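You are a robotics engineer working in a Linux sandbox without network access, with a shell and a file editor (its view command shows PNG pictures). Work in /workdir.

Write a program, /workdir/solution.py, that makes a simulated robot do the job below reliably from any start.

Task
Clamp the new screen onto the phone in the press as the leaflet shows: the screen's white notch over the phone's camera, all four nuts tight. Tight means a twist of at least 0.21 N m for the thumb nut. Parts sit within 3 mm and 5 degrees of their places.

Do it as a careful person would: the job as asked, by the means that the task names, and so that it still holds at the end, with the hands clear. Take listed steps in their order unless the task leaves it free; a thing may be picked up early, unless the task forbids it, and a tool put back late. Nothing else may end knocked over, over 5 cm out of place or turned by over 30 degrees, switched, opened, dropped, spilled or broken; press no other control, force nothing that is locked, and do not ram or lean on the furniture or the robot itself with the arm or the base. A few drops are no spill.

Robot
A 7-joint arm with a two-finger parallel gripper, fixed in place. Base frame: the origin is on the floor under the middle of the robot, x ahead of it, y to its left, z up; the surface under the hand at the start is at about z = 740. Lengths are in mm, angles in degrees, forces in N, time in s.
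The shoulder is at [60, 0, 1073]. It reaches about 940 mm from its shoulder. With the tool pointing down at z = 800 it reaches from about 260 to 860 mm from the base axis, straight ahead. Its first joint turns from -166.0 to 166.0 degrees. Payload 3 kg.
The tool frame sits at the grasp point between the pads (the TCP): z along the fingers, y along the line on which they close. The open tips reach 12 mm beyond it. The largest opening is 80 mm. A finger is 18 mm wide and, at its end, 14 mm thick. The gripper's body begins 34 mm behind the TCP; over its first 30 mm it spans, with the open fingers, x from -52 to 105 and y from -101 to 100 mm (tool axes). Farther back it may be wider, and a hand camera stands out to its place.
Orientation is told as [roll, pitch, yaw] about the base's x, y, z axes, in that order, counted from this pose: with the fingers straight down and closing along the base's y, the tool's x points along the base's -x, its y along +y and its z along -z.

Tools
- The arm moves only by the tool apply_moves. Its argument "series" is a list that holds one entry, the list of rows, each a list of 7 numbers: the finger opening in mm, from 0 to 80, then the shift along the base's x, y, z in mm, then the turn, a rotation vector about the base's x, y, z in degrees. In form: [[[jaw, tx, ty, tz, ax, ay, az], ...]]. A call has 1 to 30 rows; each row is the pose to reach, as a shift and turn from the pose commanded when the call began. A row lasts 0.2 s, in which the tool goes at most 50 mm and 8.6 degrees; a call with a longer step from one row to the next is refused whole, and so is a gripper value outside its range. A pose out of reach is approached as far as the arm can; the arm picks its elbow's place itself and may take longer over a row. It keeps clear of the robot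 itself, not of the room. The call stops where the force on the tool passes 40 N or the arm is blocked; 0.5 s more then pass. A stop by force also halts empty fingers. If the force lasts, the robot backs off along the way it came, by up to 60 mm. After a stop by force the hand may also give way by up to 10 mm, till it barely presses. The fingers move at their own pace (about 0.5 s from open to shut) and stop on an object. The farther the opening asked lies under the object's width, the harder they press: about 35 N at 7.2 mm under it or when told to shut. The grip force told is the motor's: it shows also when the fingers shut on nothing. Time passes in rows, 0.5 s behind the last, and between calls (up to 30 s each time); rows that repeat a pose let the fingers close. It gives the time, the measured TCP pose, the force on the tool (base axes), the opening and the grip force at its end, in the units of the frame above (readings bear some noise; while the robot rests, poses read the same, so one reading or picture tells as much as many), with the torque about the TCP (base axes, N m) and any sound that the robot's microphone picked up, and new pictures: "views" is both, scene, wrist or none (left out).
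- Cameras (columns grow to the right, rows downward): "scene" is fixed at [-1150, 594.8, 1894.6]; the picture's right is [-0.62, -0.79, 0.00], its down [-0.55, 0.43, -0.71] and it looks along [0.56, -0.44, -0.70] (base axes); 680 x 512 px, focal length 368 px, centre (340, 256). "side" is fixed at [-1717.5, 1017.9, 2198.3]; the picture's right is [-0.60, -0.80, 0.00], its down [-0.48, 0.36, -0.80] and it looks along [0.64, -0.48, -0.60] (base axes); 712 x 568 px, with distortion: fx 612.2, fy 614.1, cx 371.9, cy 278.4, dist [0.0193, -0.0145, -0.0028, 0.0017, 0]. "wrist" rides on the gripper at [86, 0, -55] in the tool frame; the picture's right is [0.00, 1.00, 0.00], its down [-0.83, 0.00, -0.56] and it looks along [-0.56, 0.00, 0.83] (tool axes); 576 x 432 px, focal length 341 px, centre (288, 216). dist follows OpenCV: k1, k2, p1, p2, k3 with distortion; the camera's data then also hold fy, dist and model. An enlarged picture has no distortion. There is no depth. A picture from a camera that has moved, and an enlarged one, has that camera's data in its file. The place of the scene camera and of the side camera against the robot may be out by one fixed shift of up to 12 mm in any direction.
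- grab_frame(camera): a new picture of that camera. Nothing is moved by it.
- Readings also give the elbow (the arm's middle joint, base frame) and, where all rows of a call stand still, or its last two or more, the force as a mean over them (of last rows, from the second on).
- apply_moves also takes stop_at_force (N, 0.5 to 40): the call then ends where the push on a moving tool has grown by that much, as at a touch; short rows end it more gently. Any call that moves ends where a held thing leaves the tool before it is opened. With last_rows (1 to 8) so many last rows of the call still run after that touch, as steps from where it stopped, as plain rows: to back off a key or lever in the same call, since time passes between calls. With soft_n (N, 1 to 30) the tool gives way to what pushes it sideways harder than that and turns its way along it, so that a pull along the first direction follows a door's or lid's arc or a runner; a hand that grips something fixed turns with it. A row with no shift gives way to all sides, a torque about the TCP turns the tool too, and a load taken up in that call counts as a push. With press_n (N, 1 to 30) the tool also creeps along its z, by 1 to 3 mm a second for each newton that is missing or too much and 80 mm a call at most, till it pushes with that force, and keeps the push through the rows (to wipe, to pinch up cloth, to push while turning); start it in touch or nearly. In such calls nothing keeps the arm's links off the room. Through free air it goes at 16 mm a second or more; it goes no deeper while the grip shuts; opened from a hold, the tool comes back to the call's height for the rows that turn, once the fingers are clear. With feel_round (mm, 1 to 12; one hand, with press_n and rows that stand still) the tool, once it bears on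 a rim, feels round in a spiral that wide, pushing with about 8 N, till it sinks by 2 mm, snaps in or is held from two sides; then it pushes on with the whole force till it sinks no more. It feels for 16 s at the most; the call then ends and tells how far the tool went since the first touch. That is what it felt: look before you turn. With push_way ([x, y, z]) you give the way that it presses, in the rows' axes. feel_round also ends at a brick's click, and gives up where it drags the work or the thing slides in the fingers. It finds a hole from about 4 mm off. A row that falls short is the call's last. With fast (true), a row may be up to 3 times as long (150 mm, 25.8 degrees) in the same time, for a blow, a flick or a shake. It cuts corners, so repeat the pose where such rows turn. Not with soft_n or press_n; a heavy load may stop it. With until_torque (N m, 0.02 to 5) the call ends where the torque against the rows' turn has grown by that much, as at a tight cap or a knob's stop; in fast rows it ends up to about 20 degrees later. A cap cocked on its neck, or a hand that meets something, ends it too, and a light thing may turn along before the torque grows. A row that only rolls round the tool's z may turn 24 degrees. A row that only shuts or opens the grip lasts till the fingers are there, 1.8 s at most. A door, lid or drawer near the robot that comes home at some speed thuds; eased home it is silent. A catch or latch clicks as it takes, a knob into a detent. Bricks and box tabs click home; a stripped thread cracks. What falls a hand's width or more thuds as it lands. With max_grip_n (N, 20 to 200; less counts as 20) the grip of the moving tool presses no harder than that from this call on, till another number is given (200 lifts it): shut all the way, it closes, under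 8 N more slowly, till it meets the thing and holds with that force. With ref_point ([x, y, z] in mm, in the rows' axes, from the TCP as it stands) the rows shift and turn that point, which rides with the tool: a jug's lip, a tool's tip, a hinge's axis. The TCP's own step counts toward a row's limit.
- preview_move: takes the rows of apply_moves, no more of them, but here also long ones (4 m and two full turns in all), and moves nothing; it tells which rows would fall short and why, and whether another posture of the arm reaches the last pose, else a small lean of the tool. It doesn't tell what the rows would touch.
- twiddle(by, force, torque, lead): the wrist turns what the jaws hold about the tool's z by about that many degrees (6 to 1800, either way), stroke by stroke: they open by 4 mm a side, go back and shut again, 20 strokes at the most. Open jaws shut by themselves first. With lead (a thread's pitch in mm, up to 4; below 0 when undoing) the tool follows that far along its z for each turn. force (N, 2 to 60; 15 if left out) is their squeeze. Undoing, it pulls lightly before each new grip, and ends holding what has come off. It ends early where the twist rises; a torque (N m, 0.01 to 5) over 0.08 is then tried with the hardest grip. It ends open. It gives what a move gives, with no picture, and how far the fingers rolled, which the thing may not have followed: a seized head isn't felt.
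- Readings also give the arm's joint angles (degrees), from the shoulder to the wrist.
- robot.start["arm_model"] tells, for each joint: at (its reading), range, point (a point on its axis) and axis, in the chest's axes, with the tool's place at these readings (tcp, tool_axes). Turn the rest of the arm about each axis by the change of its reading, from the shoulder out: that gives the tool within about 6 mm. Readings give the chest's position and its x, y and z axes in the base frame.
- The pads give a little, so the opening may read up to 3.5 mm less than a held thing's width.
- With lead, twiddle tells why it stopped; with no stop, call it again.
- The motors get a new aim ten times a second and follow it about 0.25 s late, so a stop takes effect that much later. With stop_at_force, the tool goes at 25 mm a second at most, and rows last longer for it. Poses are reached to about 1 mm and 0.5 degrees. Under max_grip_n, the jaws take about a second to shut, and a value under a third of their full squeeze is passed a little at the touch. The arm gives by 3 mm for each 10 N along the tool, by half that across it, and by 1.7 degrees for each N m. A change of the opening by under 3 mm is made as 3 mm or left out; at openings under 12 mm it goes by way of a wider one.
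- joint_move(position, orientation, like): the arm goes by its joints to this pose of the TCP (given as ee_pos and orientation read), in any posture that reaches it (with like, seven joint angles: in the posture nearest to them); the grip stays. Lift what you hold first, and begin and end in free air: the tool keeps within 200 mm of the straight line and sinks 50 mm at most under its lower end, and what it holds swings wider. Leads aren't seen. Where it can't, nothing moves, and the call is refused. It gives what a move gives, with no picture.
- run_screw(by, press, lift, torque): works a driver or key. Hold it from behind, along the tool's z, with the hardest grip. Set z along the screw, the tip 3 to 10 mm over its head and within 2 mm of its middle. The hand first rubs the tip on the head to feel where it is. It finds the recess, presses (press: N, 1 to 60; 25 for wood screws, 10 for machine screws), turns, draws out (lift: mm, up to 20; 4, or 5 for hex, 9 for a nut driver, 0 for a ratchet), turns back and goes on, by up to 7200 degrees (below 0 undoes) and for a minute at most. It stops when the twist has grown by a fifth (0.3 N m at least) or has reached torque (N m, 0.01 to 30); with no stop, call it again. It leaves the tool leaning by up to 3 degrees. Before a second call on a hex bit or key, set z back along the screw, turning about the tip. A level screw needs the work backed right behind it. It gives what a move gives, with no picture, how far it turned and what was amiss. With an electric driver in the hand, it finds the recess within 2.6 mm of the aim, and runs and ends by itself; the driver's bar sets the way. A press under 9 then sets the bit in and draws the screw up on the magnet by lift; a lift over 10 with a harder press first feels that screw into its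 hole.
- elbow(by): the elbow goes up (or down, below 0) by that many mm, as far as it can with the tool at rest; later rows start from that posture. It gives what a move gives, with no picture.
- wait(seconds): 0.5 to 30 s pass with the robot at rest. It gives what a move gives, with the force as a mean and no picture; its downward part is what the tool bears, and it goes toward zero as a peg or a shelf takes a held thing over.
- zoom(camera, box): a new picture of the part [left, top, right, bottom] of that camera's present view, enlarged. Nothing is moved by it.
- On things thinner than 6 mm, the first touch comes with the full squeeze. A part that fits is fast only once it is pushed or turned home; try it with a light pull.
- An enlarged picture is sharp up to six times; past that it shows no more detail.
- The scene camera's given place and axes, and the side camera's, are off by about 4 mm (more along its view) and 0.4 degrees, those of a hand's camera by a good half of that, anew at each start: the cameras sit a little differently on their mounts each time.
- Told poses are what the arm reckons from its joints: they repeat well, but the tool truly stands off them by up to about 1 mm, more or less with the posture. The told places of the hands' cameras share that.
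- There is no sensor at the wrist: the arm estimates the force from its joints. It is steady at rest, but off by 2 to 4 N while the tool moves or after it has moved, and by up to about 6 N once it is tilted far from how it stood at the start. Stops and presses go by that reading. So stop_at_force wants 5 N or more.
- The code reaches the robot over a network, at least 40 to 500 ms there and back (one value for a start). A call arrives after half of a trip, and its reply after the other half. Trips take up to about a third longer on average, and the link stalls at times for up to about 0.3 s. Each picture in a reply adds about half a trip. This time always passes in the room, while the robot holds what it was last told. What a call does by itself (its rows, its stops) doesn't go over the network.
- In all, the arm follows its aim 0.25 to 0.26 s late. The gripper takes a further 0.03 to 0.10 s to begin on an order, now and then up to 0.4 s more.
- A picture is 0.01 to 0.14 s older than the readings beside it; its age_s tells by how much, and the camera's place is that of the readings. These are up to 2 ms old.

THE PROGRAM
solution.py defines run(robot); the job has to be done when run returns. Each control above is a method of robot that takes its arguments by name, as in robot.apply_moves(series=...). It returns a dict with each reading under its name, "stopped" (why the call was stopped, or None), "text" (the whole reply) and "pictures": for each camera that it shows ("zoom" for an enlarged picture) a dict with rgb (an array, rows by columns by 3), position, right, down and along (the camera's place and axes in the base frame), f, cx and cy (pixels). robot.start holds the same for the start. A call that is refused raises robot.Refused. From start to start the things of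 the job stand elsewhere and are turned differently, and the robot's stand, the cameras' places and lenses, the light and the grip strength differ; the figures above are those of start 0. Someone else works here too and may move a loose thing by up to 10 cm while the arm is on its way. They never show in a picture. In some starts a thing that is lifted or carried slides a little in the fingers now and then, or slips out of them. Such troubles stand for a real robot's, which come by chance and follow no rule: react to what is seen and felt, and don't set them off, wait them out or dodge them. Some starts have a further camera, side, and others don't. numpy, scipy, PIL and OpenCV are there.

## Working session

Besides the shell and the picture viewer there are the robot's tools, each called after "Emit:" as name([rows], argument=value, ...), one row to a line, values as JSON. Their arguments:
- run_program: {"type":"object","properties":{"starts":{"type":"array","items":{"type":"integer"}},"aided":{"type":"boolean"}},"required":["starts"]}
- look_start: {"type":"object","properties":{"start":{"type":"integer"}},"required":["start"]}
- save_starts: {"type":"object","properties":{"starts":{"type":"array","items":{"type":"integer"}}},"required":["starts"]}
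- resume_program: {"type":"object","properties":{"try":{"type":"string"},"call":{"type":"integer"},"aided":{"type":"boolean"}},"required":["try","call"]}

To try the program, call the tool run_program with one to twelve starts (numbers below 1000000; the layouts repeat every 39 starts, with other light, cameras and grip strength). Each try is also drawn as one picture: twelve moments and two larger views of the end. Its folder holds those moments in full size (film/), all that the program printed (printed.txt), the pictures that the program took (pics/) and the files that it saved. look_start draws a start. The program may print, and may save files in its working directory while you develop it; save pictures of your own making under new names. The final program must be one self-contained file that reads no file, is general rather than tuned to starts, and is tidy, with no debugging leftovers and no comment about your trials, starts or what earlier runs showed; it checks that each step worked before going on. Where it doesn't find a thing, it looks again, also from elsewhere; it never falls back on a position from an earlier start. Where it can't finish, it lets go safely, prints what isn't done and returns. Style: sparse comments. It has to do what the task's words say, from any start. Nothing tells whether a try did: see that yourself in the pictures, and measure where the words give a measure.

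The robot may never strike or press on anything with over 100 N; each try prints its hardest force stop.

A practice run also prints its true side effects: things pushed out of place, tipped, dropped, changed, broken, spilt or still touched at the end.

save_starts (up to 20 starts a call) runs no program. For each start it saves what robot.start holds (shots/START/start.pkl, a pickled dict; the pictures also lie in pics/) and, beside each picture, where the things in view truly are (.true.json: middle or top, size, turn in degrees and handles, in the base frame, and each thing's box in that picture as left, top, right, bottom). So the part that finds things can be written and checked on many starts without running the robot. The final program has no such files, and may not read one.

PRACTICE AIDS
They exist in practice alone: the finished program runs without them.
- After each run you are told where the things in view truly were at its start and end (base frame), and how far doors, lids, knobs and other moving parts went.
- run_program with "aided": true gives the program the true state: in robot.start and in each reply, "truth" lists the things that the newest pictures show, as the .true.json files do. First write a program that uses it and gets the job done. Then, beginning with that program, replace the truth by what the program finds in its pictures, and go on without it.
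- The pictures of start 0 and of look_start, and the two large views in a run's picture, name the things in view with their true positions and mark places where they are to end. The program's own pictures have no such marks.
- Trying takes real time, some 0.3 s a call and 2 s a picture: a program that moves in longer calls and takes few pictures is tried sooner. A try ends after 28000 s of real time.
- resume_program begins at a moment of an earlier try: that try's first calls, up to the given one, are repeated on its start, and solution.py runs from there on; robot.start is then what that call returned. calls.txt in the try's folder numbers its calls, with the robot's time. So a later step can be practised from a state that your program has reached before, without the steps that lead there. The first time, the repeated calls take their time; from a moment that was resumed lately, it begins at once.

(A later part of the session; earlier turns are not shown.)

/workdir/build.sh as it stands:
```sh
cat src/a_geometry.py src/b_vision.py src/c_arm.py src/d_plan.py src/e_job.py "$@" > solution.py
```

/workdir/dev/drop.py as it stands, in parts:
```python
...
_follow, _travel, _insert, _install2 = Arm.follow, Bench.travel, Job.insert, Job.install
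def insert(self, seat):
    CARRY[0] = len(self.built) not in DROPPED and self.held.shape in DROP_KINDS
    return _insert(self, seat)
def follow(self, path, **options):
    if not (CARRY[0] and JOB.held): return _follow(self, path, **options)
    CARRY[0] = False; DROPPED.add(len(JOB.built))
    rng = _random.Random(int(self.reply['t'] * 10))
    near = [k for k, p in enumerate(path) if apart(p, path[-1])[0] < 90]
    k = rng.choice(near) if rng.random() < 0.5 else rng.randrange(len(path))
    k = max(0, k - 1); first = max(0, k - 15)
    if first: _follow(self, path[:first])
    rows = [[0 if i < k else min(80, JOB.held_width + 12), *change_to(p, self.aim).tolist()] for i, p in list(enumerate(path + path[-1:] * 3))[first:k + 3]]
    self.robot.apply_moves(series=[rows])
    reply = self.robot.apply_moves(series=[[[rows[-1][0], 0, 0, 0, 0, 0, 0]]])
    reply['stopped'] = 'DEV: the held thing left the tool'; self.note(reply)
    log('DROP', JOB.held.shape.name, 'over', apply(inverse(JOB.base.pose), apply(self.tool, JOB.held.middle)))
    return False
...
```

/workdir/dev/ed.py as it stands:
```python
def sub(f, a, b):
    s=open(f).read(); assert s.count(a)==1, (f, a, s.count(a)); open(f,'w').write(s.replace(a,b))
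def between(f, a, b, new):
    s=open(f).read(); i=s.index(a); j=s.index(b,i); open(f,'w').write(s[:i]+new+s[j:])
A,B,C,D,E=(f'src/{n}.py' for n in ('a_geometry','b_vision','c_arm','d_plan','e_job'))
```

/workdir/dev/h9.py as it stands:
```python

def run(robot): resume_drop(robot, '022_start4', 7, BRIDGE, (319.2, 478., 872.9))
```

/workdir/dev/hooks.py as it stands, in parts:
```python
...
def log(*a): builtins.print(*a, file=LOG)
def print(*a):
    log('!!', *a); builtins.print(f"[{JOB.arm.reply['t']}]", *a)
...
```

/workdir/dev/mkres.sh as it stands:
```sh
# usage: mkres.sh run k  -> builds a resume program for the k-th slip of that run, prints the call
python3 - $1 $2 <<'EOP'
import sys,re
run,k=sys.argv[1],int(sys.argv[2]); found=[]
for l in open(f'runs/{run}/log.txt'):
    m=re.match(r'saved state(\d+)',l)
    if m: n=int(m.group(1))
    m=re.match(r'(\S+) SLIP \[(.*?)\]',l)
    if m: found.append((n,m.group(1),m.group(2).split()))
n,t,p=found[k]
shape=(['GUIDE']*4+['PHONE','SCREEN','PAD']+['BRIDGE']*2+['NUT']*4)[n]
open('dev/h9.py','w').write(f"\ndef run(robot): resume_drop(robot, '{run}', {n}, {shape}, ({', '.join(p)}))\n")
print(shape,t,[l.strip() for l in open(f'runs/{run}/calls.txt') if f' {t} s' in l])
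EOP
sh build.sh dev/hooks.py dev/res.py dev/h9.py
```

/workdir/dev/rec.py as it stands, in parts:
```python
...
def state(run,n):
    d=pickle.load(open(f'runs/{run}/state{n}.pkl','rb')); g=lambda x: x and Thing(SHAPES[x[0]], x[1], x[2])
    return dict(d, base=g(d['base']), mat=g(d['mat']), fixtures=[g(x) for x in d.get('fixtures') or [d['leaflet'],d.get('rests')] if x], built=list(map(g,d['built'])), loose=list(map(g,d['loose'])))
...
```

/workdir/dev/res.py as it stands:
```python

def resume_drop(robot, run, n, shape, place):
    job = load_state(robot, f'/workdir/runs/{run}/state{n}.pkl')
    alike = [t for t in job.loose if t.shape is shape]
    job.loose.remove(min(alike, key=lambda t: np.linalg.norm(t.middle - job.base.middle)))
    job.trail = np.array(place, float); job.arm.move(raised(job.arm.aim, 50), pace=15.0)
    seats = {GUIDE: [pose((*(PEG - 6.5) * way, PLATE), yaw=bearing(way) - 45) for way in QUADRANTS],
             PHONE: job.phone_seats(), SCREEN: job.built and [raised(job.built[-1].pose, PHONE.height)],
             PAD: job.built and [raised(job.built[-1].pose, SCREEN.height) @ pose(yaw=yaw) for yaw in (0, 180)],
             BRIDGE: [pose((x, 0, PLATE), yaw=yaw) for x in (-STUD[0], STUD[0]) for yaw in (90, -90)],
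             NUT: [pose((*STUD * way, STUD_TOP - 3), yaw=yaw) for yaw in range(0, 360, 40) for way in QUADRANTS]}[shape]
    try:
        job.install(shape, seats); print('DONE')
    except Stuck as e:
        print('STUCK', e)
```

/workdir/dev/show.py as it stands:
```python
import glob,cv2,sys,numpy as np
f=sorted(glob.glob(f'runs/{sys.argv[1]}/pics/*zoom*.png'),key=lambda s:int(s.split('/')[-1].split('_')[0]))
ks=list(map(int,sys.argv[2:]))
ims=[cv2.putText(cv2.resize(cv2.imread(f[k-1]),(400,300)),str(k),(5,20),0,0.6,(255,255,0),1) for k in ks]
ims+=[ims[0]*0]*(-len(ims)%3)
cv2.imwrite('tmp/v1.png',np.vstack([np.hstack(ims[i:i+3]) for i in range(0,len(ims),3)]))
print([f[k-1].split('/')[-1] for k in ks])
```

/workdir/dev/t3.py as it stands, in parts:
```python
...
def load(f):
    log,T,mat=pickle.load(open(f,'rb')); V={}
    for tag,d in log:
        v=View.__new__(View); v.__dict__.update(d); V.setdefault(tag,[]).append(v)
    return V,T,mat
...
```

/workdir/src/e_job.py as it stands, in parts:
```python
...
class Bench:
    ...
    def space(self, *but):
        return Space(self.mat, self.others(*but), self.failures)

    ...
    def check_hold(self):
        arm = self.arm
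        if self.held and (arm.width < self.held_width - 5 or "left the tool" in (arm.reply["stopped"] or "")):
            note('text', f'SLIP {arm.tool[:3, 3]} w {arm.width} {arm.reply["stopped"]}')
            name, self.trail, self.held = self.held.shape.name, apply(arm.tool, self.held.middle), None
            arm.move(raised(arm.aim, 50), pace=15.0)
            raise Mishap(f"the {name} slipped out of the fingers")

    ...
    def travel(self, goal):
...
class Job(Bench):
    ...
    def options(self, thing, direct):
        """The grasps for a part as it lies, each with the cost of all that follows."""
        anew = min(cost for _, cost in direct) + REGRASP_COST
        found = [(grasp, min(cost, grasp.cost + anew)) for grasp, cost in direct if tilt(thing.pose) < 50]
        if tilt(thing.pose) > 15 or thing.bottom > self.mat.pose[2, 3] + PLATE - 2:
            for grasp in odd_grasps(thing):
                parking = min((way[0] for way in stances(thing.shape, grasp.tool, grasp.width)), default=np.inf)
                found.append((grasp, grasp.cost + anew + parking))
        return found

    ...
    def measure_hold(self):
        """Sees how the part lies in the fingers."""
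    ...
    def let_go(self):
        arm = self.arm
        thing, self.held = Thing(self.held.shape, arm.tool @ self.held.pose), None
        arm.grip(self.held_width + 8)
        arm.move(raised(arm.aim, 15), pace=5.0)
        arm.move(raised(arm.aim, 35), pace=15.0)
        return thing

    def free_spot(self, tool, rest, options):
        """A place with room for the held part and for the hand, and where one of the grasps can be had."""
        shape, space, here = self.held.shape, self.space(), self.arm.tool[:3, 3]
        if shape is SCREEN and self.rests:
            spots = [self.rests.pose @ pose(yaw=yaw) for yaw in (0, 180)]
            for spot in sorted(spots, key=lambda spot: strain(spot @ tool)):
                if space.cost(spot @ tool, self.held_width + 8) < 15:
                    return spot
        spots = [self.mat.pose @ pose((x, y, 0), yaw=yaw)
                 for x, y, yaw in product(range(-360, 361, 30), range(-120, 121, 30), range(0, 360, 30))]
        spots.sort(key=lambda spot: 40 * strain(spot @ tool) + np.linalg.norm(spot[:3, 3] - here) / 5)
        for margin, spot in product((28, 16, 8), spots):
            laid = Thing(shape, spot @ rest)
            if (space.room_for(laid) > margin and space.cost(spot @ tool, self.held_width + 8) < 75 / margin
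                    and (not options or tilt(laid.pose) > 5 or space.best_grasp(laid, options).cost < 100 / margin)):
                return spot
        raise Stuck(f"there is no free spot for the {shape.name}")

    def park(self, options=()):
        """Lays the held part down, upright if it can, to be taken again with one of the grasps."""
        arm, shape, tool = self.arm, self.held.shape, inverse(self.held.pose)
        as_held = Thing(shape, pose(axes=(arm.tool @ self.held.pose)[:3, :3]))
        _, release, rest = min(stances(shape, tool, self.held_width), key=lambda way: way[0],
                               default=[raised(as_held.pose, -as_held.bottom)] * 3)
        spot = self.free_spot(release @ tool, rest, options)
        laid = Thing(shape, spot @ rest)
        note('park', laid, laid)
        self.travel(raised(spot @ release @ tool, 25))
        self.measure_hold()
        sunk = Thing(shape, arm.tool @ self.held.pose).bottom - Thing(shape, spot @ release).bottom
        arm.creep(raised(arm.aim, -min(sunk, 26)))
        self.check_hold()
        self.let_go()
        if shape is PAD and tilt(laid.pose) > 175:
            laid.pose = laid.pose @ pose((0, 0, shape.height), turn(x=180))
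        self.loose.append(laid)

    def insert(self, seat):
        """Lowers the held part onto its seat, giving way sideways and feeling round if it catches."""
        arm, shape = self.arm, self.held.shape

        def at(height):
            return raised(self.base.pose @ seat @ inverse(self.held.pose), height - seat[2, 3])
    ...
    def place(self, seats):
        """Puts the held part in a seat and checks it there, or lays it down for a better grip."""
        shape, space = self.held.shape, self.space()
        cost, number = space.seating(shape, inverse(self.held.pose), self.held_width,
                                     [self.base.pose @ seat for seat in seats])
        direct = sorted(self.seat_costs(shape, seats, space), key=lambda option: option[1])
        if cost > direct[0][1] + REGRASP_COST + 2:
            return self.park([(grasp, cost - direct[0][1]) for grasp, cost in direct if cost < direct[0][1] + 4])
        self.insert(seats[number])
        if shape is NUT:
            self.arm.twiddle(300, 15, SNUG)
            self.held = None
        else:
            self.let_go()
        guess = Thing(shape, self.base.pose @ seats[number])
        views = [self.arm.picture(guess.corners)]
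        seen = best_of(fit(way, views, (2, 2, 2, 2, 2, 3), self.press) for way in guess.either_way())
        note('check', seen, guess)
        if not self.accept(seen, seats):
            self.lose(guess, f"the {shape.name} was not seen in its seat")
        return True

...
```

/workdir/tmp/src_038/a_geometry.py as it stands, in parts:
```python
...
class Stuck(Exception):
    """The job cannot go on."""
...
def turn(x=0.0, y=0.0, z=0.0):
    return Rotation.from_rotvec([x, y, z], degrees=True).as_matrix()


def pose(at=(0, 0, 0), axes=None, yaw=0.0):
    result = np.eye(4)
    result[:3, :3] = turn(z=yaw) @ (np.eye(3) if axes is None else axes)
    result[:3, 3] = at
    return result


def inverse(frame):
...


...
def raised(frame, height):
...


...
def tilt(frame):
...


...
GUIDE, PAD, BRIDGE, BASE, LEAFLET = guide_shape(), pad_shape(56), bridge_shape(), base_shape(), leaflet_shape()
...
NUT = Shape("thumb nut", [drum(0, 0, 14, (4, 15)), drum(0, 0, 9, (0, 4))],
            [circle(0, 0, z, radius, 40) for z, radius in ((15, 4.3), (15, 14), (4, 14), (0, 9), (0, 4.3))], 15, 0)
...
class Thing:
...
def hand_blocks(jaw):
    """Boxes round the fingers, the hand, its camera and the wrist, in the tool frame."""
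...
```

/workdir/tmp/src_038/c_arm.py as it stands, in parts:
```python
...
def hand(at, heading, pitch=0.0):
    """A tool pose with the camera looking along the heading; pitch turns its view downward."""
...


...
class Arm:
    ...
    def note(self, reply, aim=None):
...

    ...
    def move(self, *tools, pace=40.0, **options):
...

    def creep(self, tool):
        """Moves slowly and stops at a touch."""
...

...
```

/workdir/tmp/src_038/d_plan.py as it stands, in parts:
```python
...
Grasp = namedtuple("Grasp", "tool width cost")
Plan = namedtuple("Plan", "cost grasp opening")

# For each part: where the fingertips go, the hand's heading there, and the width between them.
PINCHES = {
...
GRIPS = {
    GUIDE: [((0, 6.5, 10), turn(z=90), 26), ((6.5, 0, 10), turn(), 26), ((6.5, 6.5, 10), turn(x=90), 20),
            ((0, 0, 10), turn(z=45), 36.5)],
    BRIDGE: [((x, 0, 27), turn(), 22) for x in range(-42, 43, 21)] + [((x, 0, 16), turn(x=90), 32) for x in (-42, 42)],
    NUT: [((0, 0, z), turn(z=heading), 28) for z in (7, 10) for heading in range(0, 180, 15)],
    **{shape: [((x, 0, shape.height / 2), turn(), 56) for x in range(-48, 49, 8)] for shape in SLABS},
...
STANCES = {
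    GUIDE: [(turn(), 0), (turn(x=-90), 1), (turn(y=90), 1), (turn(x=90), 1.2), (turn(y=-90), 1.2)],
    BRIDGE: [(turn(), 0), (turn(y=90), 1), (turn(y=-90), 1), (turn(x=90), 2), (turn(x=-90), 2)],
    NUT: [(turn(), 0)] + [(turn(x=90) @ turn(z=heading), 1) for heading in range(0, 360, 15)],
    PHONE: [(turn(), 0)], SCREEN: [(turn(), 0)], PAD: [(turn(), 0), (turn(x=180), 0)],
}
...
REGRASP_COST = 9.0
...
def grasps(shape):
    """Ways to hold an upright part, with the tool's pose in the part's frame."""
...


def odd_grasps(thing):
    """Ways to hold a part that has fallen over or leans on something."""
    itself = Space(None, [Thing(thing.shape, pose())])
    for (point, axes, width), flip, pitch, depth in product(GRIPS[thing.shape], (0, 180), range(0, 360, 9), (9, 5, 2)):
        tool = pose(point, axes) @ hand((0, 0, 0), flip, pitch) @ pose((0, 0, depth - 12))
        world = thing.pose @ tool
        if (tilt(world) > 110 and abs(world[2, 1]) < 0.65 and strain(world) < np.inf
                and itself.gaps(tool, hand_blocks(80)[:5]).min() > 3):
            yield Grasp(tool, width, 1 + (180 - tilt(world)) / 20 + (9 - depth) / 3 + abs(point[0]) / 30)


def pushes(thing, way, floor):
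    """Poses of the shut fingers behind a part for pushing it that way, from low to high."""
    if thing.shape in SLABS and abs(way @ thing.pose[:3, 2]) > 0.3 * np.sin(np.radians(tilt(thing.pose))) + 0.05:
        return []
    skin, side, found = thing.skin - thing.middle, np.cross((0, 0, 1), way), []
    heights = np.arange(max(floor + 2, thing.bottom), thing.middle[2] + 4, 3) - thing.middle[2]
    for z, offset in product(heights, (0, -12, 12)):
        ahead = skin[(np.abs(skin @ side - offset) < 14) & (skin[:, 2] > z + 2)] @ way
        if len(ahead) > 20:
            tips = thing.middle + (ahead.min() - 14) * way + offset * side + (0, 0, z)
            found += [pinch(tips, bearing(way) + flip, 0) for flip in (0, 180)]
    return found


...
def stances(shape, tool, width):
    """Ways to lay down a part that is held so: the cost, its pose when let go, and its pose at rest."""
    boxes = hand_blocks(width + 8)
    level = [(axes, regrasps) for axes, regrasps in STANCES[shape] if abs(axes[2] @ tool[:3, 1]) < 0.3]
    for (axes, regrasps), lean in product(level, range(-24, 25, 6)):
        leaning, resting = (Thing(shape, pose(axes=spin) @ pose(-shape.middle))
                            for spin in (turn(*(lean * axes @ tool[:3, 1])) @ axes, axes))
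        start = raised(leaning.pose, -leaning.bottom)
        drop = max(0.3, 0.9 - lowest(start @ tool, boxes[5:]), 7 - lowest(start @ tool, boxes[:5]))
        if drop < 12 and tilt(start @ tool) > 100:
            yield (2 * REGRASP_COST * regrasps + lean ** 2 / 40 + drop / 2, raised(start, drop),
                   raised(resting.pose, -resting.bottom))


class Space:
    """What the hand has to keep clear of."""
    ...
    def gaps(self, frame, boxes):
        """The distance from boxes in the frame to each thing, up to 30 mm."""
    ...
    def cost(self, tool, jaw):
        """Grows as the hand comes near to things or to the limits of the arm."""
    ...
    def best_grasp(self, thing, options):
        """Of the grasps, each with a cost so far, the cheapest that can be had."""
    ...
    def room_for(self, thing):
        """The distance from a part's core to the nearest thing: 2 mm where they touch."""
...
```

```bash
cd /workdir && python3 - <<'E'
exec(open('dev/ed.py').read())
between(D, "def odd_grasps", "def pushes", '''def odd_grasps(thing):
    """Ways to hold a part that has fallen over or leans on something; their cost includes laying it down."""
    shape, itself = thing.shape, Space(None, [Thing(thing.shape, pose())])
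    for (point, axes, width), flip, pitch, depth in product(GRIPS[shape], (0, 180), range(0, 360, 9), (9, 5, 2)):
        tool = pose(point, axes) @ hand((0, 0, 0), flip, pitch) @ pose((0, 0, depth - 12))
        world = thing.pose @ tool
        if tilt(world) > 110 and abs(world[2, 1]) < 0.65 and itself.gaps(tool, hand_blocks(80)[:5]).min() > 3:
            parking = min((stance.cost for stance in stances(shape, tool, width)), default=np.inf)
            yield Grasp(tool, width, 1 + parking + (180 - tilt(world)) / 20 + (9 - depth) / 3 + abs(point[0]) / 30)


''')
sub(D, '''Plan = namedtuple("Plan", "cost grasp opening")
''', '''Plan = namedtuple("Plan", "cost grasp opening")
Stance = namedtuple("Stance", "cost release rest regrasps")
''')
sub(D, '''    """Ways to lay down a part that is held so: the cost, its pose when let go, and its pose at rest."""''', '''    """Ways to lay down a part that is held so, with its pose when let go and its pose at rest."""''')
sub(D, '''            yield (2 * REGRASP_COST * regrasps + lean ** 2 / 40 + drop / 2, raised(start, drop),
                   raised(resting.pose, -resting.bottom))''', '''            yield Stance(2 * REGRASP_COST * regrasps + lean ** 2 / 40 + drop / 2, raised(start, drop),
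                         raised(resting.pose, -resting.bottom), regrasps)''')
sub(E, '''            for grasp in odd_grasps(thing):
                parking = min((way[0] for way in stances(thing.shape, grasp.tool, grasp.width)), default=np.inf)
                found.append((grasp, grasp.cost + anew + parking))
''', '''            found += [(grasp, grasp.cost + anew) for grasp in odd_grasps(thing)]
''')
E
python3 - <<'E'
import os; os.chdir('/workdir')
exec(open('dev/rec.py').read())
st=state('038_start200',9); mat=st['mat']; sp=Space(mat,st['fixtures'])
for shape in (NUT,GUIDE,BRIDGE):
  for axes,rg in STANCES[shape][1:(2 if shape is NUT else 9)]:
    t=Thing(shape,pose((0,0,0),axes)@pose(-shape.middle)); rest=raised(t.pose,-t.bottom)
    t0=time.time(); g=list(odd_grasps(Thing(shape,rest))); t1=time.time()
    print(shape.name,rg,len(g),'%.1f'%(t1-t0))
    for at in ((330,200),(450,300),(420,520)):
        print('   ',at,[round(sp.best_grasp(Thing(shape,pose((*at,746),yaw=y)@rest),[(x,x.cost) for x in g]).cost,1) for y in range(0,360,30)])
E
```

```text
thumb nut 1 900 5.3
    (330, 200) [10.4, 10.4, 10.6, 10.8, 11.3, 12.6, 12.8, 12.8, 10.6, 11.3, 17.5, 13.2]
    (450, 300) [10.2, 10.4, 10.6, 10.8, 11.9, 12.6, 12.8, 13.0, 10.6, 10.4, 10.2, 10.0]
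    (420, 520) [10.1, 10.3, 10.5, 10.7, 10.9, 13.5, 14.2, 12.9, 12.0, 10.5, 10.3, 10.1]
corner guide 1 180 0.5
    (330, 200) [13.6, 13.8, 10.9, 18.2, 18.2, 18.5, 12.5, 10.8, 11.0, 11.2, 12.5, 13.4]
    (450, 300) [21.6, 19.9, 16.8, 16.6, 16.4, 16.2, 16.4, 16.6, 16.8, 17.0, 18.2, 21.4]
    (420, 520) [21.4, 21.6, 18.2, 16.7, 16.5, 16.3, 16.3, 16.5, 16.7, 16.9, 17.1, 19.8]
corner guide 1 180 0.5
    (330, 200) [11.4, 12.7, 13.6, 13.8, 14.0, 11.2, 18.4, 18.4, 18.7, 12.7, 11.0, 11.2]
    (450, 300) [17.2, 18.4, 21.6, 21.8, 20.1, 17.0, 16.8, 16.6, 16.4, 16.6, 16.8, 17.0]
    (420, 520) [17.1, 17.3, 20.0, 21.7, 21.9, 18.4, 16.9, 16.7, 16.5, 16.5, 16.7, 16.9]
corner guide 1.2 180 0.5
    (330, 200) [11.1, 9.3, 8.3, 8.1, 7.9, 7.8, 8.0, 8.1, 8.4, 16.8, 12.6, 17.1]
    (450, 300) [9.1, 9.3, 8.3, 8.1, 7.9, 7.7, 7.9, 8.1, 8.3, 8.5, 9.1, 8.9]
    (420, 520) [9.0, 9.2, 9.4, 8.2, 9.8, 12.4, 13.6, 8.0, 8.2, 8.4, 8.6, 9.0]
corner guide 1.2 180 0.5
    (330, 200) [17.0, 12.8, 17.4, 11.4, 9.5, 8.5, 8.3, 8.1, 8.0, 8.2, 8.4, 8.6]
    (450, 300) [8.8, 9.3, 9.1, 9.3, 9.5, 8.5, 8.3, 8.1, 8.0, 8.2, 8.4, 8.6]
    (420, 520) [8.6, 8.8, 9.2, 9.2, 9.4, 9.6, 8.4, 10.0, 12.7, 13.8, 8.2, 8.4]
clamp bridge 1 309 1.1
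    (330, 200) [5.1, 5.3, 5.2, 5.4, 5.6, 5.3, 8.9, 8.7, 8.5, 8.3, 4.7, 4.9]
    (450, 300) [5.1, 5.3, 5.2, 5.4, 5.6, 4.9, 4.6, 4.4, 4.3, 4.5, 4.7, 4.9]
    (420, 520) [5.0, 5.4, 8.5, 8.1, 5.4, 5.6, 4.8, 4.6, 4.4, 4.4, 4.6, 4.8]
clamp bridge 1 309 1.1
    (330, 200) [8.9, 8.7, 8.5, 8.3, 4.7, 4.9, 5.1, 5.3, 5.2, 5.4, 5.6, 5.3]
    (450, 300) [4.6, 4.4, 4.3, 4.5, 4.7, 4.9, 5.1, 5.3, 5.2, 5.4, 5.6, 4.9]
    (420, 520) [4.8, 4.6, 4.4, 4.4, 4.6, 4.8, 5.0, 5.4, 8.5, 8.1, 5.4, 5.6]
clamp bridge 2 128 0.5
    (330, 200) [23.0, 22.8, 22.6, 22.8, 22.8, 23.0, 23.0, 22.8, 22.6, 22.8, 22.8, 23.0]
    (450, 300) [24.0, 23.8, 23.6, 23.8, 24.0, 24.2, 24.0, 23.8, 23.6, 23.8, 24.0, 24.2]
    (420, 520) [24.1, 23.9, 23.7, 23.7, 23.9, 24.1, 24.1, 23.9, 23.7, 23.7, 23.9, 24.1]
clamp bridge 2 128 0.5
    (330, 200) [23.0, 22.8, 22.6, 22.8, 22.8, 23.0, 23.0, 22.8, 22.6, 22.8, 22.8, 23.0]
    (450, 300) [24.0, 23.8, 23.6, 23.8, 24.0, 24.2, 24.0, 23.8, 23.6, 23.8, 24.0, 24.2]
    (420, 520) [24.1, 23.9, 23.7, 23.7, 23.9, 24.1, 24.1, 23.9, 23.7, 23.7, 23.9, 24.1]
```

```bash
cd /workdir && python3 - <<'E'
exec(open('dev/ed.py').read())
sub(D, "yield Stance(2 * REGRASP_COST * regrasps", "yield Stance(3 * REGRASP_COST * regrasps")
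between(E, "        for margin, spot in product((28, 16, 8), spots):", "    def insert(", '''        for margin, spot in product((28, 16, 8), spots):
            laid = Thing(shape, spot @ rest)
            if (space.room_for(laid) > margin and space.cost(spot @ tool, self.held_width + 8) < 75 / margin
                    and (not options or space.best_grasp(laid, options).cost < 100 / margin)):
                return spot
        if options:
            return self.free_spot(tool, rest, ())
        raise Stuck(f"there is no free spot for the {shape.name}")

    def park(self, options=()):
        """Lays the held part down, upright if it can, to be taken again with one of the grasps."""
        arm, shape, tool = self.arm, self.held.shape, inverse(self.held.pose)
        as_held = Thing(shape, pose(axes=(arm.tool @ self.held.pose)[:3, :3]))
        _, release, rest, regrasps = min(stances(shape, tool, self.held_width), key=lambda stance: stance.cost,
                                         default=[raised(as_held.pose, -as_held.bottom)] * 3 + [0])
        if shape is PAD and tilt(rest) > 175:
            rest = rest @ pose((0, 0, shape.height), turn(x=180))
        if options and regrasps:  # the next grip has to bring it nearer to upright
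            options = [(grasp, 0) for grasp in odd_grasps(Thing(shape, rest))
                       if grasp.cost < (3 * regrasps - 1) * REGRASP_COST]
        spot = self.free_spot(release @ tool, rest, options)
        note('park', Thing(shape, spot @ rest), Thing(shape, spot @ rest))
        self.travel(raised(spot @ release @ tool, 25))
        self.measure_hold()
        sunk = Thing(shape, arm.tool @ self.held.pose).bottom - Thing(shape, spot @ release).bottom
        arm.creep(raised(arm.aim, -min(sunk, 26)))
        self.check_hold()
        self.let_go()
        self.loose.append(Thing(shape, spot @ rest))

''')
sub(E, """        thing, self.held = Thing(self.held.shape, arm.tool @ self.held.pose), None
""", """        self.held = None
""")
sub(E, """        arm.move(raised(arm.aim, 35), pace=15.0)
        return thing
""", """        arm.move(raised(arm.aim, 35), pace=15.0)
""")
sub(E, """        arm = self.arm
        self.held = None
""", """        arm, self.held = self.arm, None
""")
s=open('dev/drop.py').read()
s=s.replace("    if first: _follow(self, path[:first])\n","    if first and not _follow(self, path[:first]): return False\n")
open('dev/drop.py','w').write(s)
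E
grep -n "let_go()" src/*.py; sh dev/mkres.sh 038_start200 9; grep -c SLIP runs/038_start200/log.txt; grep SLIP runs/038_start215/log.txt runs/038_start212/log.txt | cut -c1-120
```

```text
src/e_job.py:486:        self.let_go()
src/e_job.py:545:            self.let_go()
src/e_job.py:668:                self.let_go()
NUT 1201.8 ['657 1201.8 s apply_moves']
10
runs/038_start215/log.txt:72.1 SLIP [366.3 393.9 833.5] w 37.5 DEV: the held thing left the tool
runs/038_start215/log.txt:200.1 SLIP [176.3 390.  792.5] w 37.5 DEV: the held thing left the tool
runs/038_start215/log.txt:278.9 SLIP [375.9 392.6 832.3] w 37.5 DEV: the held thing left the tool
runs/038_start212/log.txt:82.1 SLIP [615.9 113.7 828.8] w 37.6 DEV: the held thing left the tool
runs/038_start212/log.txt:173.5 SLIP [638.8 369.  790.9] w 37.6 DEV: the held thing left the tool
runs/038_start212/log.txt:275.2 SLIP [525.9  95.1 831.8] w 37.6 DEV: the held thing left the tool
runs/038_start212/log.txt:1189.3 SLIP [649.7 112.7 828.5] w 37.6 DEV: the held thing left the tool
runs/038_start212/log.txt:1279.1 SLIP [659.4 135.8 826.5] w 67.4 DEV: the held thing left the tool
runs/038_start212/log.txt:1370.8 SLIP [589.1  90.7 829. ] w 65.3 DEV: the held thing left the tool
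runs/038_start212/log.txt:1468.4 SLIP [589.   60.4 829.5] w 65.4 DEV: the held thing left the tool
runs/038_start212/log.txt:1620.4 SLIP [520.3  81.8 835.9] w 33.4 DEV: the held thing left the tool
runs/038_start212/log.txt:1844.1 SLIP [615.2  57.1 851. ] w 33.4 DEV: the held thing left the tool
runs/038_start212/log.txt:2733.7 SLIP [567.3 104.  829.9] w 37.6 DEV: the held thing left the tool
runs/038_start212/log.txt:2846.5 SLIP [619.9 100.5 829.9] w 38.7 DEV: the held thing left the tool
runs/038_start212/log.txt:2949.6 SLIP [ 689.7 -113.8  785.9] w 37.4 DEV: the held thing left the tool
runs/038_start212/log.txt:3049.3 SLIP [548.5  -8.  823.7] w 38.1 DEV: the held thing left the tool
```

Emit:
resume_program(try="038_start200", call=657, aided=true)

```text
start 200: the program ran to its end; ended at 1364 s after 65 calls; force stops 0; side effects: none; picture: runs/039_start200/film.png
truly, at the start (base frame, mm): press base middle [420.0, 526.0, 773.0], turned -144.0 degrees; corner guide middle [273.0, 484.0, 756.0], turned 22.0 degrees; corner guide middle [253.0, 534.0, 756.0], turned 81.0 degrees; corner guide middle [311.0, 430.0, 756.0], turned 50.0 degrees; corner guide middle [196.0, 521.0, 756.0], turned 5.0 degrees; screenless phone middle [262.0, 779.0, 750.0], turned -141.0 degrees; new screen middle [237.0, 654.0, 755.0], turned -45.0 degrees; rubber press pad middle [592.0, 429.0, 751.0], turned 127.0 degrees; clamp bridge middle [449.0, 347.0, 762.0], turned -108.0 degrees; clamp bridge middle [578.0, 279.0, 762.0], turned -99.0 degrees; thumb nut middle [661.0, 319.0, 753.0], turned -172.0 degrees; thumb nut middle [710.0, 372.0, 753.0], turned -109.0 degrees; thumb nut middle [566.0, 152.0, 753.0], turned 51.0 degrees; thumb nut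 middle [713.0, 263.0, 753.0], turned -109.0 degrees; grey work mat middle [389.0, 502.0, 747.0], turned -45.0 degrees
truly, at the end (base frame, mm): press base middle [421.0, 525.0, 773.0], turned -144.0 degrees; corner guide middle [355.0, 513.0, 768.0], turned 128.0 degrees; corner guide middle [487.0, 537.0, 768.0], turned -54.0 degrees; corner guide middle [389.0, 466.0, 768.0], turned -144.0 degrees; corner guide middle [453.0, 584.0, 768.0], turned 37.0 degrees; screenless phone middle [421.0, 525.0, 762.0], turned -144.0 degrees; new screen middle [421.0, 525.0, 768.0], turned -143.0 degrees; rubber press pad middle [421.0, 525.0, 774.0], turned 36.0 degrees; clamp bridge middle [400.0, 510.0, 774.0], turned 37.0 degrees; clamp bridge middle [442.0, 540.0, 774.0], turned 37.0 degrees; thumb nut middle [467.0, 506.0, 804.0], turned -30.0 degrees; thumb nut middle [710.0, 372.0, 753.0], turned -109.0 degrees; thumb nut middle [566.0, 152.0, 753.0], turned 51.0 degrees; thumb nut middle [713.0, 263.0, 753.0], turned -109.0 degrees; grey work mat middle [389.0, 502.0, 747.0], turned -45.0 degrees; screen press leaflet middle [661.0, 697.0, 873.0], turned -42.0 degrees
[1363.8] DONE
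```

```bash
cd /workdir && cut -c1-170 runs/039_start200/log.txt | grep -v "down:\|gripped"; sh dev/mkres.sh 038_start215 2
```

```text
saved state9.pkl 1203.4
['stopped', 'text', '1.92 times; it has an f, cx and cy of its own', 'truth', 'pictures']
1216.1 parts: nut[517, 629, 753]0.96/158 nut[517, 629, 753]0.96/158 nut[517, 629, 753]0.96/157
1216.1 parts: nut[714, 262, 755]0.98 nut[712, 371, 755]1.00 nut[568, 151, 755]0.94 nut[517, 629, 753]0.96/158
1216.1 PLAN thumb nut cost 44.9 tips [-0.24  0.88  8.78] pitch 153 tilt 6 open 42 twist -5 wd 678
1246.2   hover: match 0.97 at [516.17 628.88 753.66] moved [-0.41 -0.23  0.23] [-0.06 -0.17  0.06] err [ 1.17 -1.12  1.66] yaw 4 tilt 159 #4
1253.7   park: match 1.00 at [388.08 631.32 761.14] moved [0. 0. 0.] [0. 0. 0.]  #4
1268.5   held: match 0.98 at [389.95 630.84 789.05] moved [ 1.64 -0.76  0.9 ] [0.12 0.36 0.11] err [ 0.95 -0.16  2.05] yaw 88 tilt 102 #5
1279.3 parts: nut[714, 262, 755]0.98 nut[712, 371, 755]1.00 nut[568, 151, 755]0.94 nut[388, 633, 763]0.86/91
1279.3 PLAN thumb nut cost 26.6 tips [0.   1.78 9.09] pitch 63 tilt 32 open 42 twist 95 wd 714
1291.8   hover: match 0.87 at [389.63 635.71 760.66] moved [ 1.9   2.28 -2.32] [-0.23 -0.83 -0.16] err [ 2.63 -1.29  1.66] yaw 75 tilt 90 #7
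1299.4   park: match 1.00 at [366.84 610.14 754.64] moved [0. 0. 0.] [0. 0. 0.]  #7
1307.0   held: match 1.00 at [368.22 609.78 781.25] moved [ 1.51 -0.96 -1.13] [ 0.06 -0.11 -0.03] err [ 1.22 -0.22  1.25] yaw -17 tilt 12 #8
1317.0 parts: nut[714, 262, 755]0.98 nut[712, 371, 755]1.00 nut[568, 151, 755]0.94 nut[367, 611, 755]0.97
1317.0 PLAN thumb nut cost 1.2 tips [0.  0.  2.5] pitch 0 tilt 0 open 42 twist 62 wd 605
1322.9   hover: match 1.00 at [366.95 610.96 754.7 ] moved [-0.54 -0.23  0.06] [0. 0. 0.] err [ 0.95 -1.04  1.7 ] yaw -18 tilt 0 #10
1337.0   held: match 0.85 at [468.88 505.17 823.92] moved [1.34 0.15 0.62] [-0.2   0.02 -0.  ] err [ 0.88 -0.83  1.92] yaw -87 tilt 0 #11
1337.0   base: match 0.92 at [422.   524.13 774.82] moved [-0.14  0.25 -0.02] [-0.  -0.   0.1] err [ 1.   -0.87  1.82] yaw -144 tilt 0 #12
1342.8   seated: off [-0.22 -0.19  0.1 ] [-0.03 -0.09 -0.04] F [0.1, -1.6, 2.7] w 26.5 38.4 q7 -11.6 
1360.9 ee_pos: [466.6, 506.2, 811.6] | orientation: [-0.1, -0.1, -64.1] | torque: [-0.05, 0.01, 0.14] | gripper_width: 42.0 | fingers rolled: 300.0 | strokes: 3
1363.8   check: match 1.00 at [467.86 505.71 805.5 ] moved [ 0.06  0.08 -0.82] [ 0.    0.19 -0.  ] err [ 0.86 -0.29  1.5 ] yaw -30 tilt 0 #13
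!! DONE
GUIDE 278.9 ['155 278.9 s apply_moves']
```

```bash
cd /workdir && sed -i 's/options = \[(grasp, 0) for grasp in odd_grasps/options = [(grasp, 1.5) for grasp in odd_grasps/' src/e_job.py && sh dev/mkres.sh 038_start215 2
```

```text
GUIDE 278.9 ['155 278.9 s apply_moves']
```

Emit:
resume_program(try="038_start215", call=155, aided=true)

```text
start 215: the program ran to its end; ended at 408 s after 68 calls; force stops 0; side effects: none; picture: runs/040_start215/film.png
truly, at the start (base frame, mm): press base middle [320.0, 349.0, 773.0], turned -166.0 degrees; corner guide middle [125.0, 643.0, 756.0], turned 23.0 degrees; corner guide middle [104.0, 393.0, 755.0], turned -159.0 degrees; corner guide middle [137.0, 435.0, 756.0], turned 89.0 degrees; corner guide middle [147.0, 526.0, 756.0], turned 55.0 degrees; screenless phone middle [327.0, 568.0, 750.0], turned 138.0 degrees; new screen middle [202.0, 548.0, 755.0], turned -45.0 degrees; rubber press pad middle [580.0, 318.0, 751.0], turned -48.0 degrees; clamp bridge middle [458.0, 272.0, 762.0], turned -60.0 degrees; clamp bridge middle [544.0, 195.0, 762.0], turned 85.0 degrees; thumb nut middle [554.0, -8.0, 753.0], turned 178.0 degrees; thumb nut middle [505.0, 76.0, 753.0], turned -92.0 degrees; thumb nut middle [600.0, 37.0, 753.0], turned 19.0 degrees; thumb nut middle [684.0, 226.0, 753.0], turned -165.0 degrees; grey work mat middle [354.0, 396.0, 747.0], turned -45.0 degrees
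truly, at the end (base frame, mm): press base middle [319.0, 349.0, 773.0], turned -167.0 degrees; corner guide middle [125.0, 643.0, 756.0], turned 23.0 degrees; corner guide middle [254.0, 362.0, 768.0], turned 104.0 degrees; corner guide middle [267.0, 306.0, 768.0], turned -167.0 degrees; corner guide middle [385.0, 335.0, 768.0], turned -76.0 degrees; screenless phone middle [327.0, 568.0, 750.0], turned 138.0 degrees; new screen middle [202.0, 548.0, 755.0], turned -45.0 degrees; rubber press pad middle [580.0, 318.0, 751.0], turned -48.0 degrees; clamp bridge middle [458.0, 272.0, 762.0], turned -60.0 degrees; clamp bridge middle [544.0, 195.0, 762.0], turned 85.0 degrees; thumb nut middle [554.0, -8.0, 753.0], turned 178.0 degrees; thumb nut middle [505.0, 76.0, 753.0], turned -92.0 degrees; thumb nut middle [600.0, 37.0, 753.0], turned 19.0 degrees; thumb nut middle [684.0, 226.0, 753.0], turned -165.0 degrees; grey work mat middle [354.0, 396.0, 747.0], turned -45.0 degrees; screen press leaflet middle [528.0, 646.0, 873.0], turned -42.0 degrees
[407.4] DONE
```

```bash
cd /workdir && cat > dev/short.sh <<'E'
sed -E 's/(nut|pad|phone|screen|bridge)\[[^]]*\][0-9.\/]* ?//g' runs/$1/log.txt | grep -v "down:\|gripped\|base:" | cut -c1-170
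E
sh dev/short.sh 040_start215; sh dev/mkres.sh 038_start212 2
```

```text
saved state2.pkl 280.6
280.6 UNWIND [111.2, 21.0, -58.0, 135.4, 29.8, 36.9, 16.0]
['stopped', 'text', '1.82 times; it has an f, cx and cy of its own', 'truth', 'pictures']
298.5 parts: guide[354, 444, 761]0.92/90 guide[354, 444, 761]0.91/90 guide[354, 444, 761]0.91/90
298.5 parts: guide[124, 642, 757]0.96 guide[354, 444, 761]0.91/90
298.5 PLAN corner guide cost 40.1 tips [11.5  6.5 10. ] pitch 90 tilt 0 open 34 twist 40 wd 452
313.8   hover: match 0.94 at [354.38 443.91 760.38] moved [ 0.74 -0.4  -0.3 ] [ 0.06 -0.07  0.63] err [-0.62 -1.09  1.38] yaw -83 tilt 90 #4
322.2   park: match 1.00 at [409.65 461.76 759.94] moved [0. 0. 0.] [0. 0. 0.]  #4
325.6   held: match 0.83 at [409.02 462.09 785.42] moved [-0.58  0.2  -0.35] [-0.1   0.04  0.11] err [-0.98 -0.91  1.42] yaw -178 tilt 90 #5
336.7 parts: guide[124, 642, 757]0.96 guide[409, 462, 763]0.99/90
336.7 PLAN corner guide cost 22.3 tips [ 8.28 -0.    9.09] pitch 63 tilt 27 open 40 twist -68 wd 479
344.0   hover: match 0.91 at [408.55 462.77 759.68] moved [-0.16  0.86 -2.83] [-0.37 -0.27 -0.72] err [-1.45 -0.23  0.68] yaw -109 tilt 90 #7
352.6   park: match 1.00 at [430.88 440.57 756.94] moved [0. 0. 0.] [0. 0. 0.]  #7
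360.1   held: match 0.99 at [430.46 438.98 787.56] moved [-0.93 -2.1   1.31] [-0.21  0.84  0.28] err [-0.54 -1.02  2.56] yaw -75 tilt 12 #8
371.7 parts: guide[124, 642, 757]0.96 guide[429, 441, 757]0.94
371.7 PLAN corner guide cost 1.7 tips [0.  6.5 5. ] pitch 0 tilt 0 open 40 twist -35 wd 503
377.8   hover: match 0.93 at [428.38 441.01 757.05] moved [-0.47  0.07  0.1 ] [-0.   -0.    0.21] err [-1.62 -0.99  1.05] yaw -75 tilt 0 #10
389.5   held: match 0.94 at [384.21 335.76 825.97] moved [ 0.34 -0.42  0.52] [ 0.01 -0.03  0.2 ] err [-1.79 -1.24  0.97] yaw -76 tilt 0 #11
396.3     stop: stopped in row 11: the force on the tool changed by as much as was asked; the commanded pose now lies on the r [389.6, 337.1, 784.0] [-0.7, 0.5, 1.6]
396.3   seated: off [-0.17  0.15  8.75] [ 0.11 -0.    0.3 ] F [-0.7, 0.5, 1.6] w 25.6 31.8 q7 25.1 stopped in row 11: the force on the tool changed by as much as was ask
403.0     stop: stopped in row 6: it sank and bears again, or is held from two sides; the commanded pose is now the measured o [388.9, 336.2, 775.6] [-0.7, 0.9, -1.0]
403.0   felt: off [-0.87 -0.75  0.35] [ 0.26 -0.17 -0.2 ] F [-0.7, 0.9, -1.0] w 25.6 31.8 q7 25.3 stopped in row 6: it sank and bears again, or is held from two sides; 
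407.4   check: match 0.97 at [383.9  334.13 769.13] moved [ 0.02 -1.1   0.4 ] [-0.18 -0.32 -0.45] err [-1.1  -0.87  1.13] yaw -76 tilt 0 #13
!! DONE
GUIDE 275.2 ['137 275.2 s apply_moves']
```

Emit:
resume_program(try="038_start212", call=137, aided=true)

```text
start 212: the program ran to its end; ended at 597 s after 148 calls; force stops 0; side effects: none; picture: runs/041_start212/film.png
truly, at the start (base frame, mm): press base middle [591.0, 60.0, 773.0], turned 174.0 degrees; corner guide middle [513.0, 336.0, 756.0], turned -57.0 degrees; corner guide middle [630.0, 464.0, 756.0], turned -101.0 degrees; corner guide middle [515.0, 464.0, 756.0], turned -104.0 degrees; corner guide middle [499.0, 542.0, 756.0], turned 84.0 degrees; screenless phone middle [692.0, 170.0, 750.0], turned 0.0 degrees; new screen middle [580.0, 345.0, 755.0], turned -90.0 degrees; rubber press pad middle [691.0, -220.0, 751.0], turned 162.0 degrees; clamp bridge middle [443.0, 117.0, 762.0], turned 144.0 degrees; clamp bridge middle [428.0, -78.0, 762.0], turned 156.0 degrees; thumb nut middle [707.0, -140.0, 753.0], turned 30.0 degrees; thumb nut middle [464.0, -234.0, 753.0], turned -81.0 degrees; thumb nut middle [621.0, -96.0, 753.0], turned 119.0 degrees; thumb nut middle [552.0, -92.0, 753.0], turned -75.0 degrees; grey work mat middle [580.0, 130.0, 747.0], turned -90.0 degrees
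truly, at the end (base frame, mm): press base middle [591.0, 60.0, 773.0], turned 174.0 degrees; corner guide middle [528.0, 37.0, 768.0], turned 174.0 degrees; corner guide middle [649.0, 26.0, 768.0], turned -95.0 degrees; corner guide middle [534.0, 94.0, 768.0], turned 85.0 degrees; corner guide middle [499.0, 542.0, 756.0], turned 85.0 degrees; screenless phone middle [692.0, 170.0, 750.0], turned 0.0 degrees; new screen middle [580.0, 345.0, 755.0], turned -90.0 degrees; rubber press pad middle [691.0, -220.0, 751.0], turned 162.0 degrees; clamp bridge middle [443.0, 117.0, 762.0], turned 144.0 degrees; clamp bridge middle [428.0, -78.0, 762.0], turned 156.0 degrees; thumb nut middle [707.0, -140.0, 753.0], turned 30.0 degrees; thumb nut middle [464.0, -234.0, 753.0], turned -81.0 degrees; thumb nut middle [621.0, -96.0, 753.0], turned 119.0 degrees; thumb nut middle [552.0, -92.0, 753.0], turned -75.0 degrees; grey work mat middle [580.0, 130.0, 747.0], turned -90.0 degrees; screen press leaflet middle [883.0, 220.0, 873.0], turned -86.0 degrees
[343.7] Trying again: the corner guide is not where it was.
[596.2] DONE
```

```bash
cd /workdir && sh dev/short.sh 041_start212; python3 dev/show.py 038_start212 37 38 39 40 41 42;  python3 - <<'E'
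import json,glob
f=sorted(glob.glob('/workdir/runs/038_start212/pics/*zoom*.json'),key=lambda s:int(s.split('/')[-1].split('_')[0]))
for k in (38,39): print(f[k-1], {a:b for a,b in json.load(open(f[k-1])).items() if a in('position','along')})
E
sed -n 178,206p runs/038_start212/calls.txt | tr '\n' ';'
```

```text
saved state2.pkl 277.1
['stopped', 'text', '1.66 times; it has an f, cx and cy of its own', 'truth', 'pictures']
291.1 parts: guide[560, 67, 773]0.88/90 guide[560, 67, 773]0.88/90 guide[560, 67, 773]0.88/90
291.1 parts: guide[498, 541, 757]0.97 guide[560, 67, 773]0.88/90
291.1 PLAN corner guide cost 41.8 tips [ 8.5  6.5 10. ] pitch 90 tilt 0 open 34 twist 89 wd 426
306.7   hover: match 0.91 at [559.96  67.7  772.23] moved [ 0.1   0.49 -0.36] [ 0.55 -1.49 -1.42] err [-1.04 -0.3   1.23] yaw 129 tilt 90 #4
316.2   park: match 1.00 at [460.3   37.1  760.22] moved [0. 0. 0.] [0. 0. 0.]  #4
321.4   held: match 0.84 at [458.73  36.66 785.77] moved [-1.59 -0.52  0.51] [-0.57 -0.09 -0.78] err [-1.27  0.66  1.77] yaw -58 tilt 89 #5
333.4 parts: guide[498, 541, 757]0.97 guide[459, 35, 763]0.95/88
333.4 PLAN corner guide cost 21.8 tips [ 8.28 -0.    9.09] pitch 63 tilt 25 open 40 twist 114 wd 371
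343.7   hover: match 0.00 at [459.85  38.71 763.73] moved [0.64 3.65 1.2 ] [ 95.6   -6.32 -49.02]  #7
!! Trying again: the corner guide is not where it was.
362.3 parts: guide[481, -20, 761]0.83/90 guide[481, -19, 761]0.83/91 guide[481, -19, 761]0.82/91
362.3 parts: guide[498, 541, 757]0.97 guide[481, -19, 761]0.82/91
362.3 PLAN corner guide cost 39.9 tips [ 6.5 11.5 10. ] pitch 90 tilt 1 open 34 twist 23 wd 354
379.4   hover: match 0.88 at [480.68 -18.31 760.45] moved [-0.5   1.18 -0.49] [3.02 0.5  2.15] err [-1.32  0.69  1.45] yaw 15 tilt 90 #11
389.0   park: match 1.00 at [ 490.39 -142.88  760.22] moved [0. 0. 0.] [0. 0. 0.]  #11
393.4   held: match 0.87 at [ 490.31 -143.65  785.51] moved [-0.24 -0.36  0.13] [-0.24  0.64 -0.16] err [-0.69  0.35  1.51] yaw -137 tilt 90 #12
405.2 parts: guide[498, 541, 757]0.97 guide[490, -144, 762]0.95/89
405.2 PLAN corner guide cost 22.7 tips [0.   8.28 9.09] pitch 63 tilt 26 open 40 twist -71 wd 361
416.3   hover: match 0.86 at [ 490.35 -143.89  760.56] moved [ 0.48  0.53 -1.74] [ 127.82   -0.05 -126.25] err [-0.65  0.11  1.56] yaw -12 tilt 90 #14
416.3 PLAN corner guide cost 21.1 tips [ 8.28 -0.    9.09] pitch 63 tilt 25 open 40 twist 108 wd 418
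416.3 UNWIND [54.7, 34.4, -57.7, 149.8, 15.1, 9.4, 76.2]
433.5   hover: match 0.94 at [ 490.24 -144.66  760.5 ] moved [-0.1  -0.77 -0.06] [ 2.17 -0.66  0.6 ] err [-0.76 -0.66  1.5 ] yaw -12 tilt 90 #15
443.3   park: match 1.00 at [ 490.39 -142.88  757.22] moved [0. 0. 0.] [0. 0. 0.] err [-0.61  1.12 -1.78] yaw -12 tilt 90 #15
450.6   held: match 0.99 at [ 488.5  -141.75  787.4 ] moved [-1.66  0.68  0.43] [0.34 0.48 1.24] err [-0.5   0.25  1.4 ] yaw -179 tilt 12 #16
462.8 parts: guide[498, 541, 757]0.97 guide[491, -143, 757]0.99/180
462.8 PLAN corner guide cost 49.5 tips [ 5.59  0.   11.78] pitch 153 tilt 27 open 40 twist 111 wd 426
462.8 UNWIND [42.2, 2.8, -59.2, 132.4, -3.8, 64.7, -15.5]
477.7   hover: match 0.86 at [ 490.55 -142.53  757.33] moved [0.01 0.16 0.1 ] [ 0.21 -0.02 -0.69] err [-0.45 -0.53  1.33] yaw -179 tilt 0 #18
487.5   park: match 1.00 at [ 490.39 -142.88  760.22] moved [0. 0. 0.] [0. 0. 0.] err [-0.61 -0.88  4.22] yaw -179 tilt 0 #18
495.6   held: match 0.79 at [ 488.08 -142.83  788.65] moved [-2.19 -0.02  1.08] [-0.23 -0.21  0.2 ] err [-0.92  0.17  1.65] yaw 90 tilt 84 #19
508.0 parts: guide[498, 541, 757]0.97 guide[489, -144, 763]0.85/90
508.0 PLAN corner guide cost 19.3 tips [4.72 0.   9.09] pitch 63 tilt 27 open 40 twist 19 wd 315
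508.0 UNWIND [47.1, 2.2, -64.2, 132.4, -3.9, 65.0, -15.1]
521.3   hover: match 0.85 at [ 490.11 -142.91  760.46] moved [ 0.8  1.1 -2.5] [  -0.36 -129.76 -123.99] err [0.11 0.09 1.46] yaw 90 tilt 90 #21
521.3 PLAN corner guide cost 17.1 tips [-0.    3.56  5.95] pitch 36 tilt 54 open 40 twist 18 wd 576
527.9   hover: match 0.81 at [ 489.04 -142.82  761.29] moved [-1.06  0.1   0.83] [0.42 3.78 0.43] err [-0.96  0.18  2.29] yaw 90 tilt 90 #22
537.3   park: match 1.00 at [ 490.39 -142.88  757.22] moved [0. 0. 0.] [0. 0. 0.] err [ 0.39  0.12 -1.78] yaw 90 tilt 90 #22
543.5   held: match 0.89 at [ 491.33 -143.06  788.39] moved [0.4  0.11 2.61] [-0.01 -5.73  0.49] err [-0.67  0.94  1.39] yaw 90 tilt 3 #23
556.5 parts: guide[498, 541, 757]0.97 guide[491, -144, 757]0.97
556.5 PLAN corner guide cost 1.2 tips [0.  6.5 5. ] pitch 0 tilt 0 open 40 twist 24 wd 374
556.5 UNWIND [-67.2, 2.3, 50.5, 132.2, -7.7, 65.4, -12.1]
568.8   hover: match 0.95 at [ 490.59 -143.37  757.35] moved [-0.22  0.35  0.12] [-0.   -0.   -0.61] err [-0.41  0.63  1.35] yaw 94 tilt 0 #25
583.2   held: match 0.84 at [531.94  93.74 824.9 ] moved [-0.31 -0.25  0.04] [ 0.06  0.11 -0.05] err [-1.06  0.74  0.9 ] yaw 85 tilt 0 #26
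591.5   seated: off [ 0.32  0.38 -0.13] [-0.05  0.02 -0.13] F [-0.5, -1.0, 4.7] w 25.8 24.4 q7 20.5 
596.2   check: match 0.99 at [533.16  94.71 769.42] moved [0.44 0.39 0.18] [-0.25 -0.2  -0.09] err [-0.84  0.71  1.42] yaw 85 tilt 0 #28
!! DONE
['192_zoom.png', '199_zoom.png', '203_zoom.png', '209_zoom.png', '212_zoom.png', '215_zoom.png']
/workdir/runs/038_start212/pics/199_zoom.json {'position': [394.7, 0.0, 1041.2], 'along': [0.2247, 0.1254, -0.9663]}
/workdir/runs/038_start212/pics/203_zoom.json {'position': [402.3, 125.4, 827.8], 'along': [0.4636, -0.7327, -0.4982]}
178 363.6 s apply_moves;179 364.0 s zoom;180 374.2 s preview_move;181 379.3 s apply_moves;182 379.7 s zoom;183 380.8 s preview_move;184 382.5 s apply_moves;185 382.9 s zoom;186 384.1 s preview_move;187 385.8 s apply_moves;188 386.2 s zoom;189 391.7 s apply_moves;190 393.6 s apply_moves;191 395.0 s apply_moves;192 398.8 s apply_moves;193 399.3 s preview_move;194 404.4 s apply_moves;195 408.3 s apply_moves;196 408.6 s zoom;197 410.0 s apply_moves;198 413.4 s joint_move;199 413.8 s preview_move;200 417.7 s apply_moves;201 418.1 s zoom;202 418.7 s preview_move;203 423.0 s apply_moves;204 423.4 s zoom;205 434.4 s preview_move;206 437.7 s apply_moves;
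```

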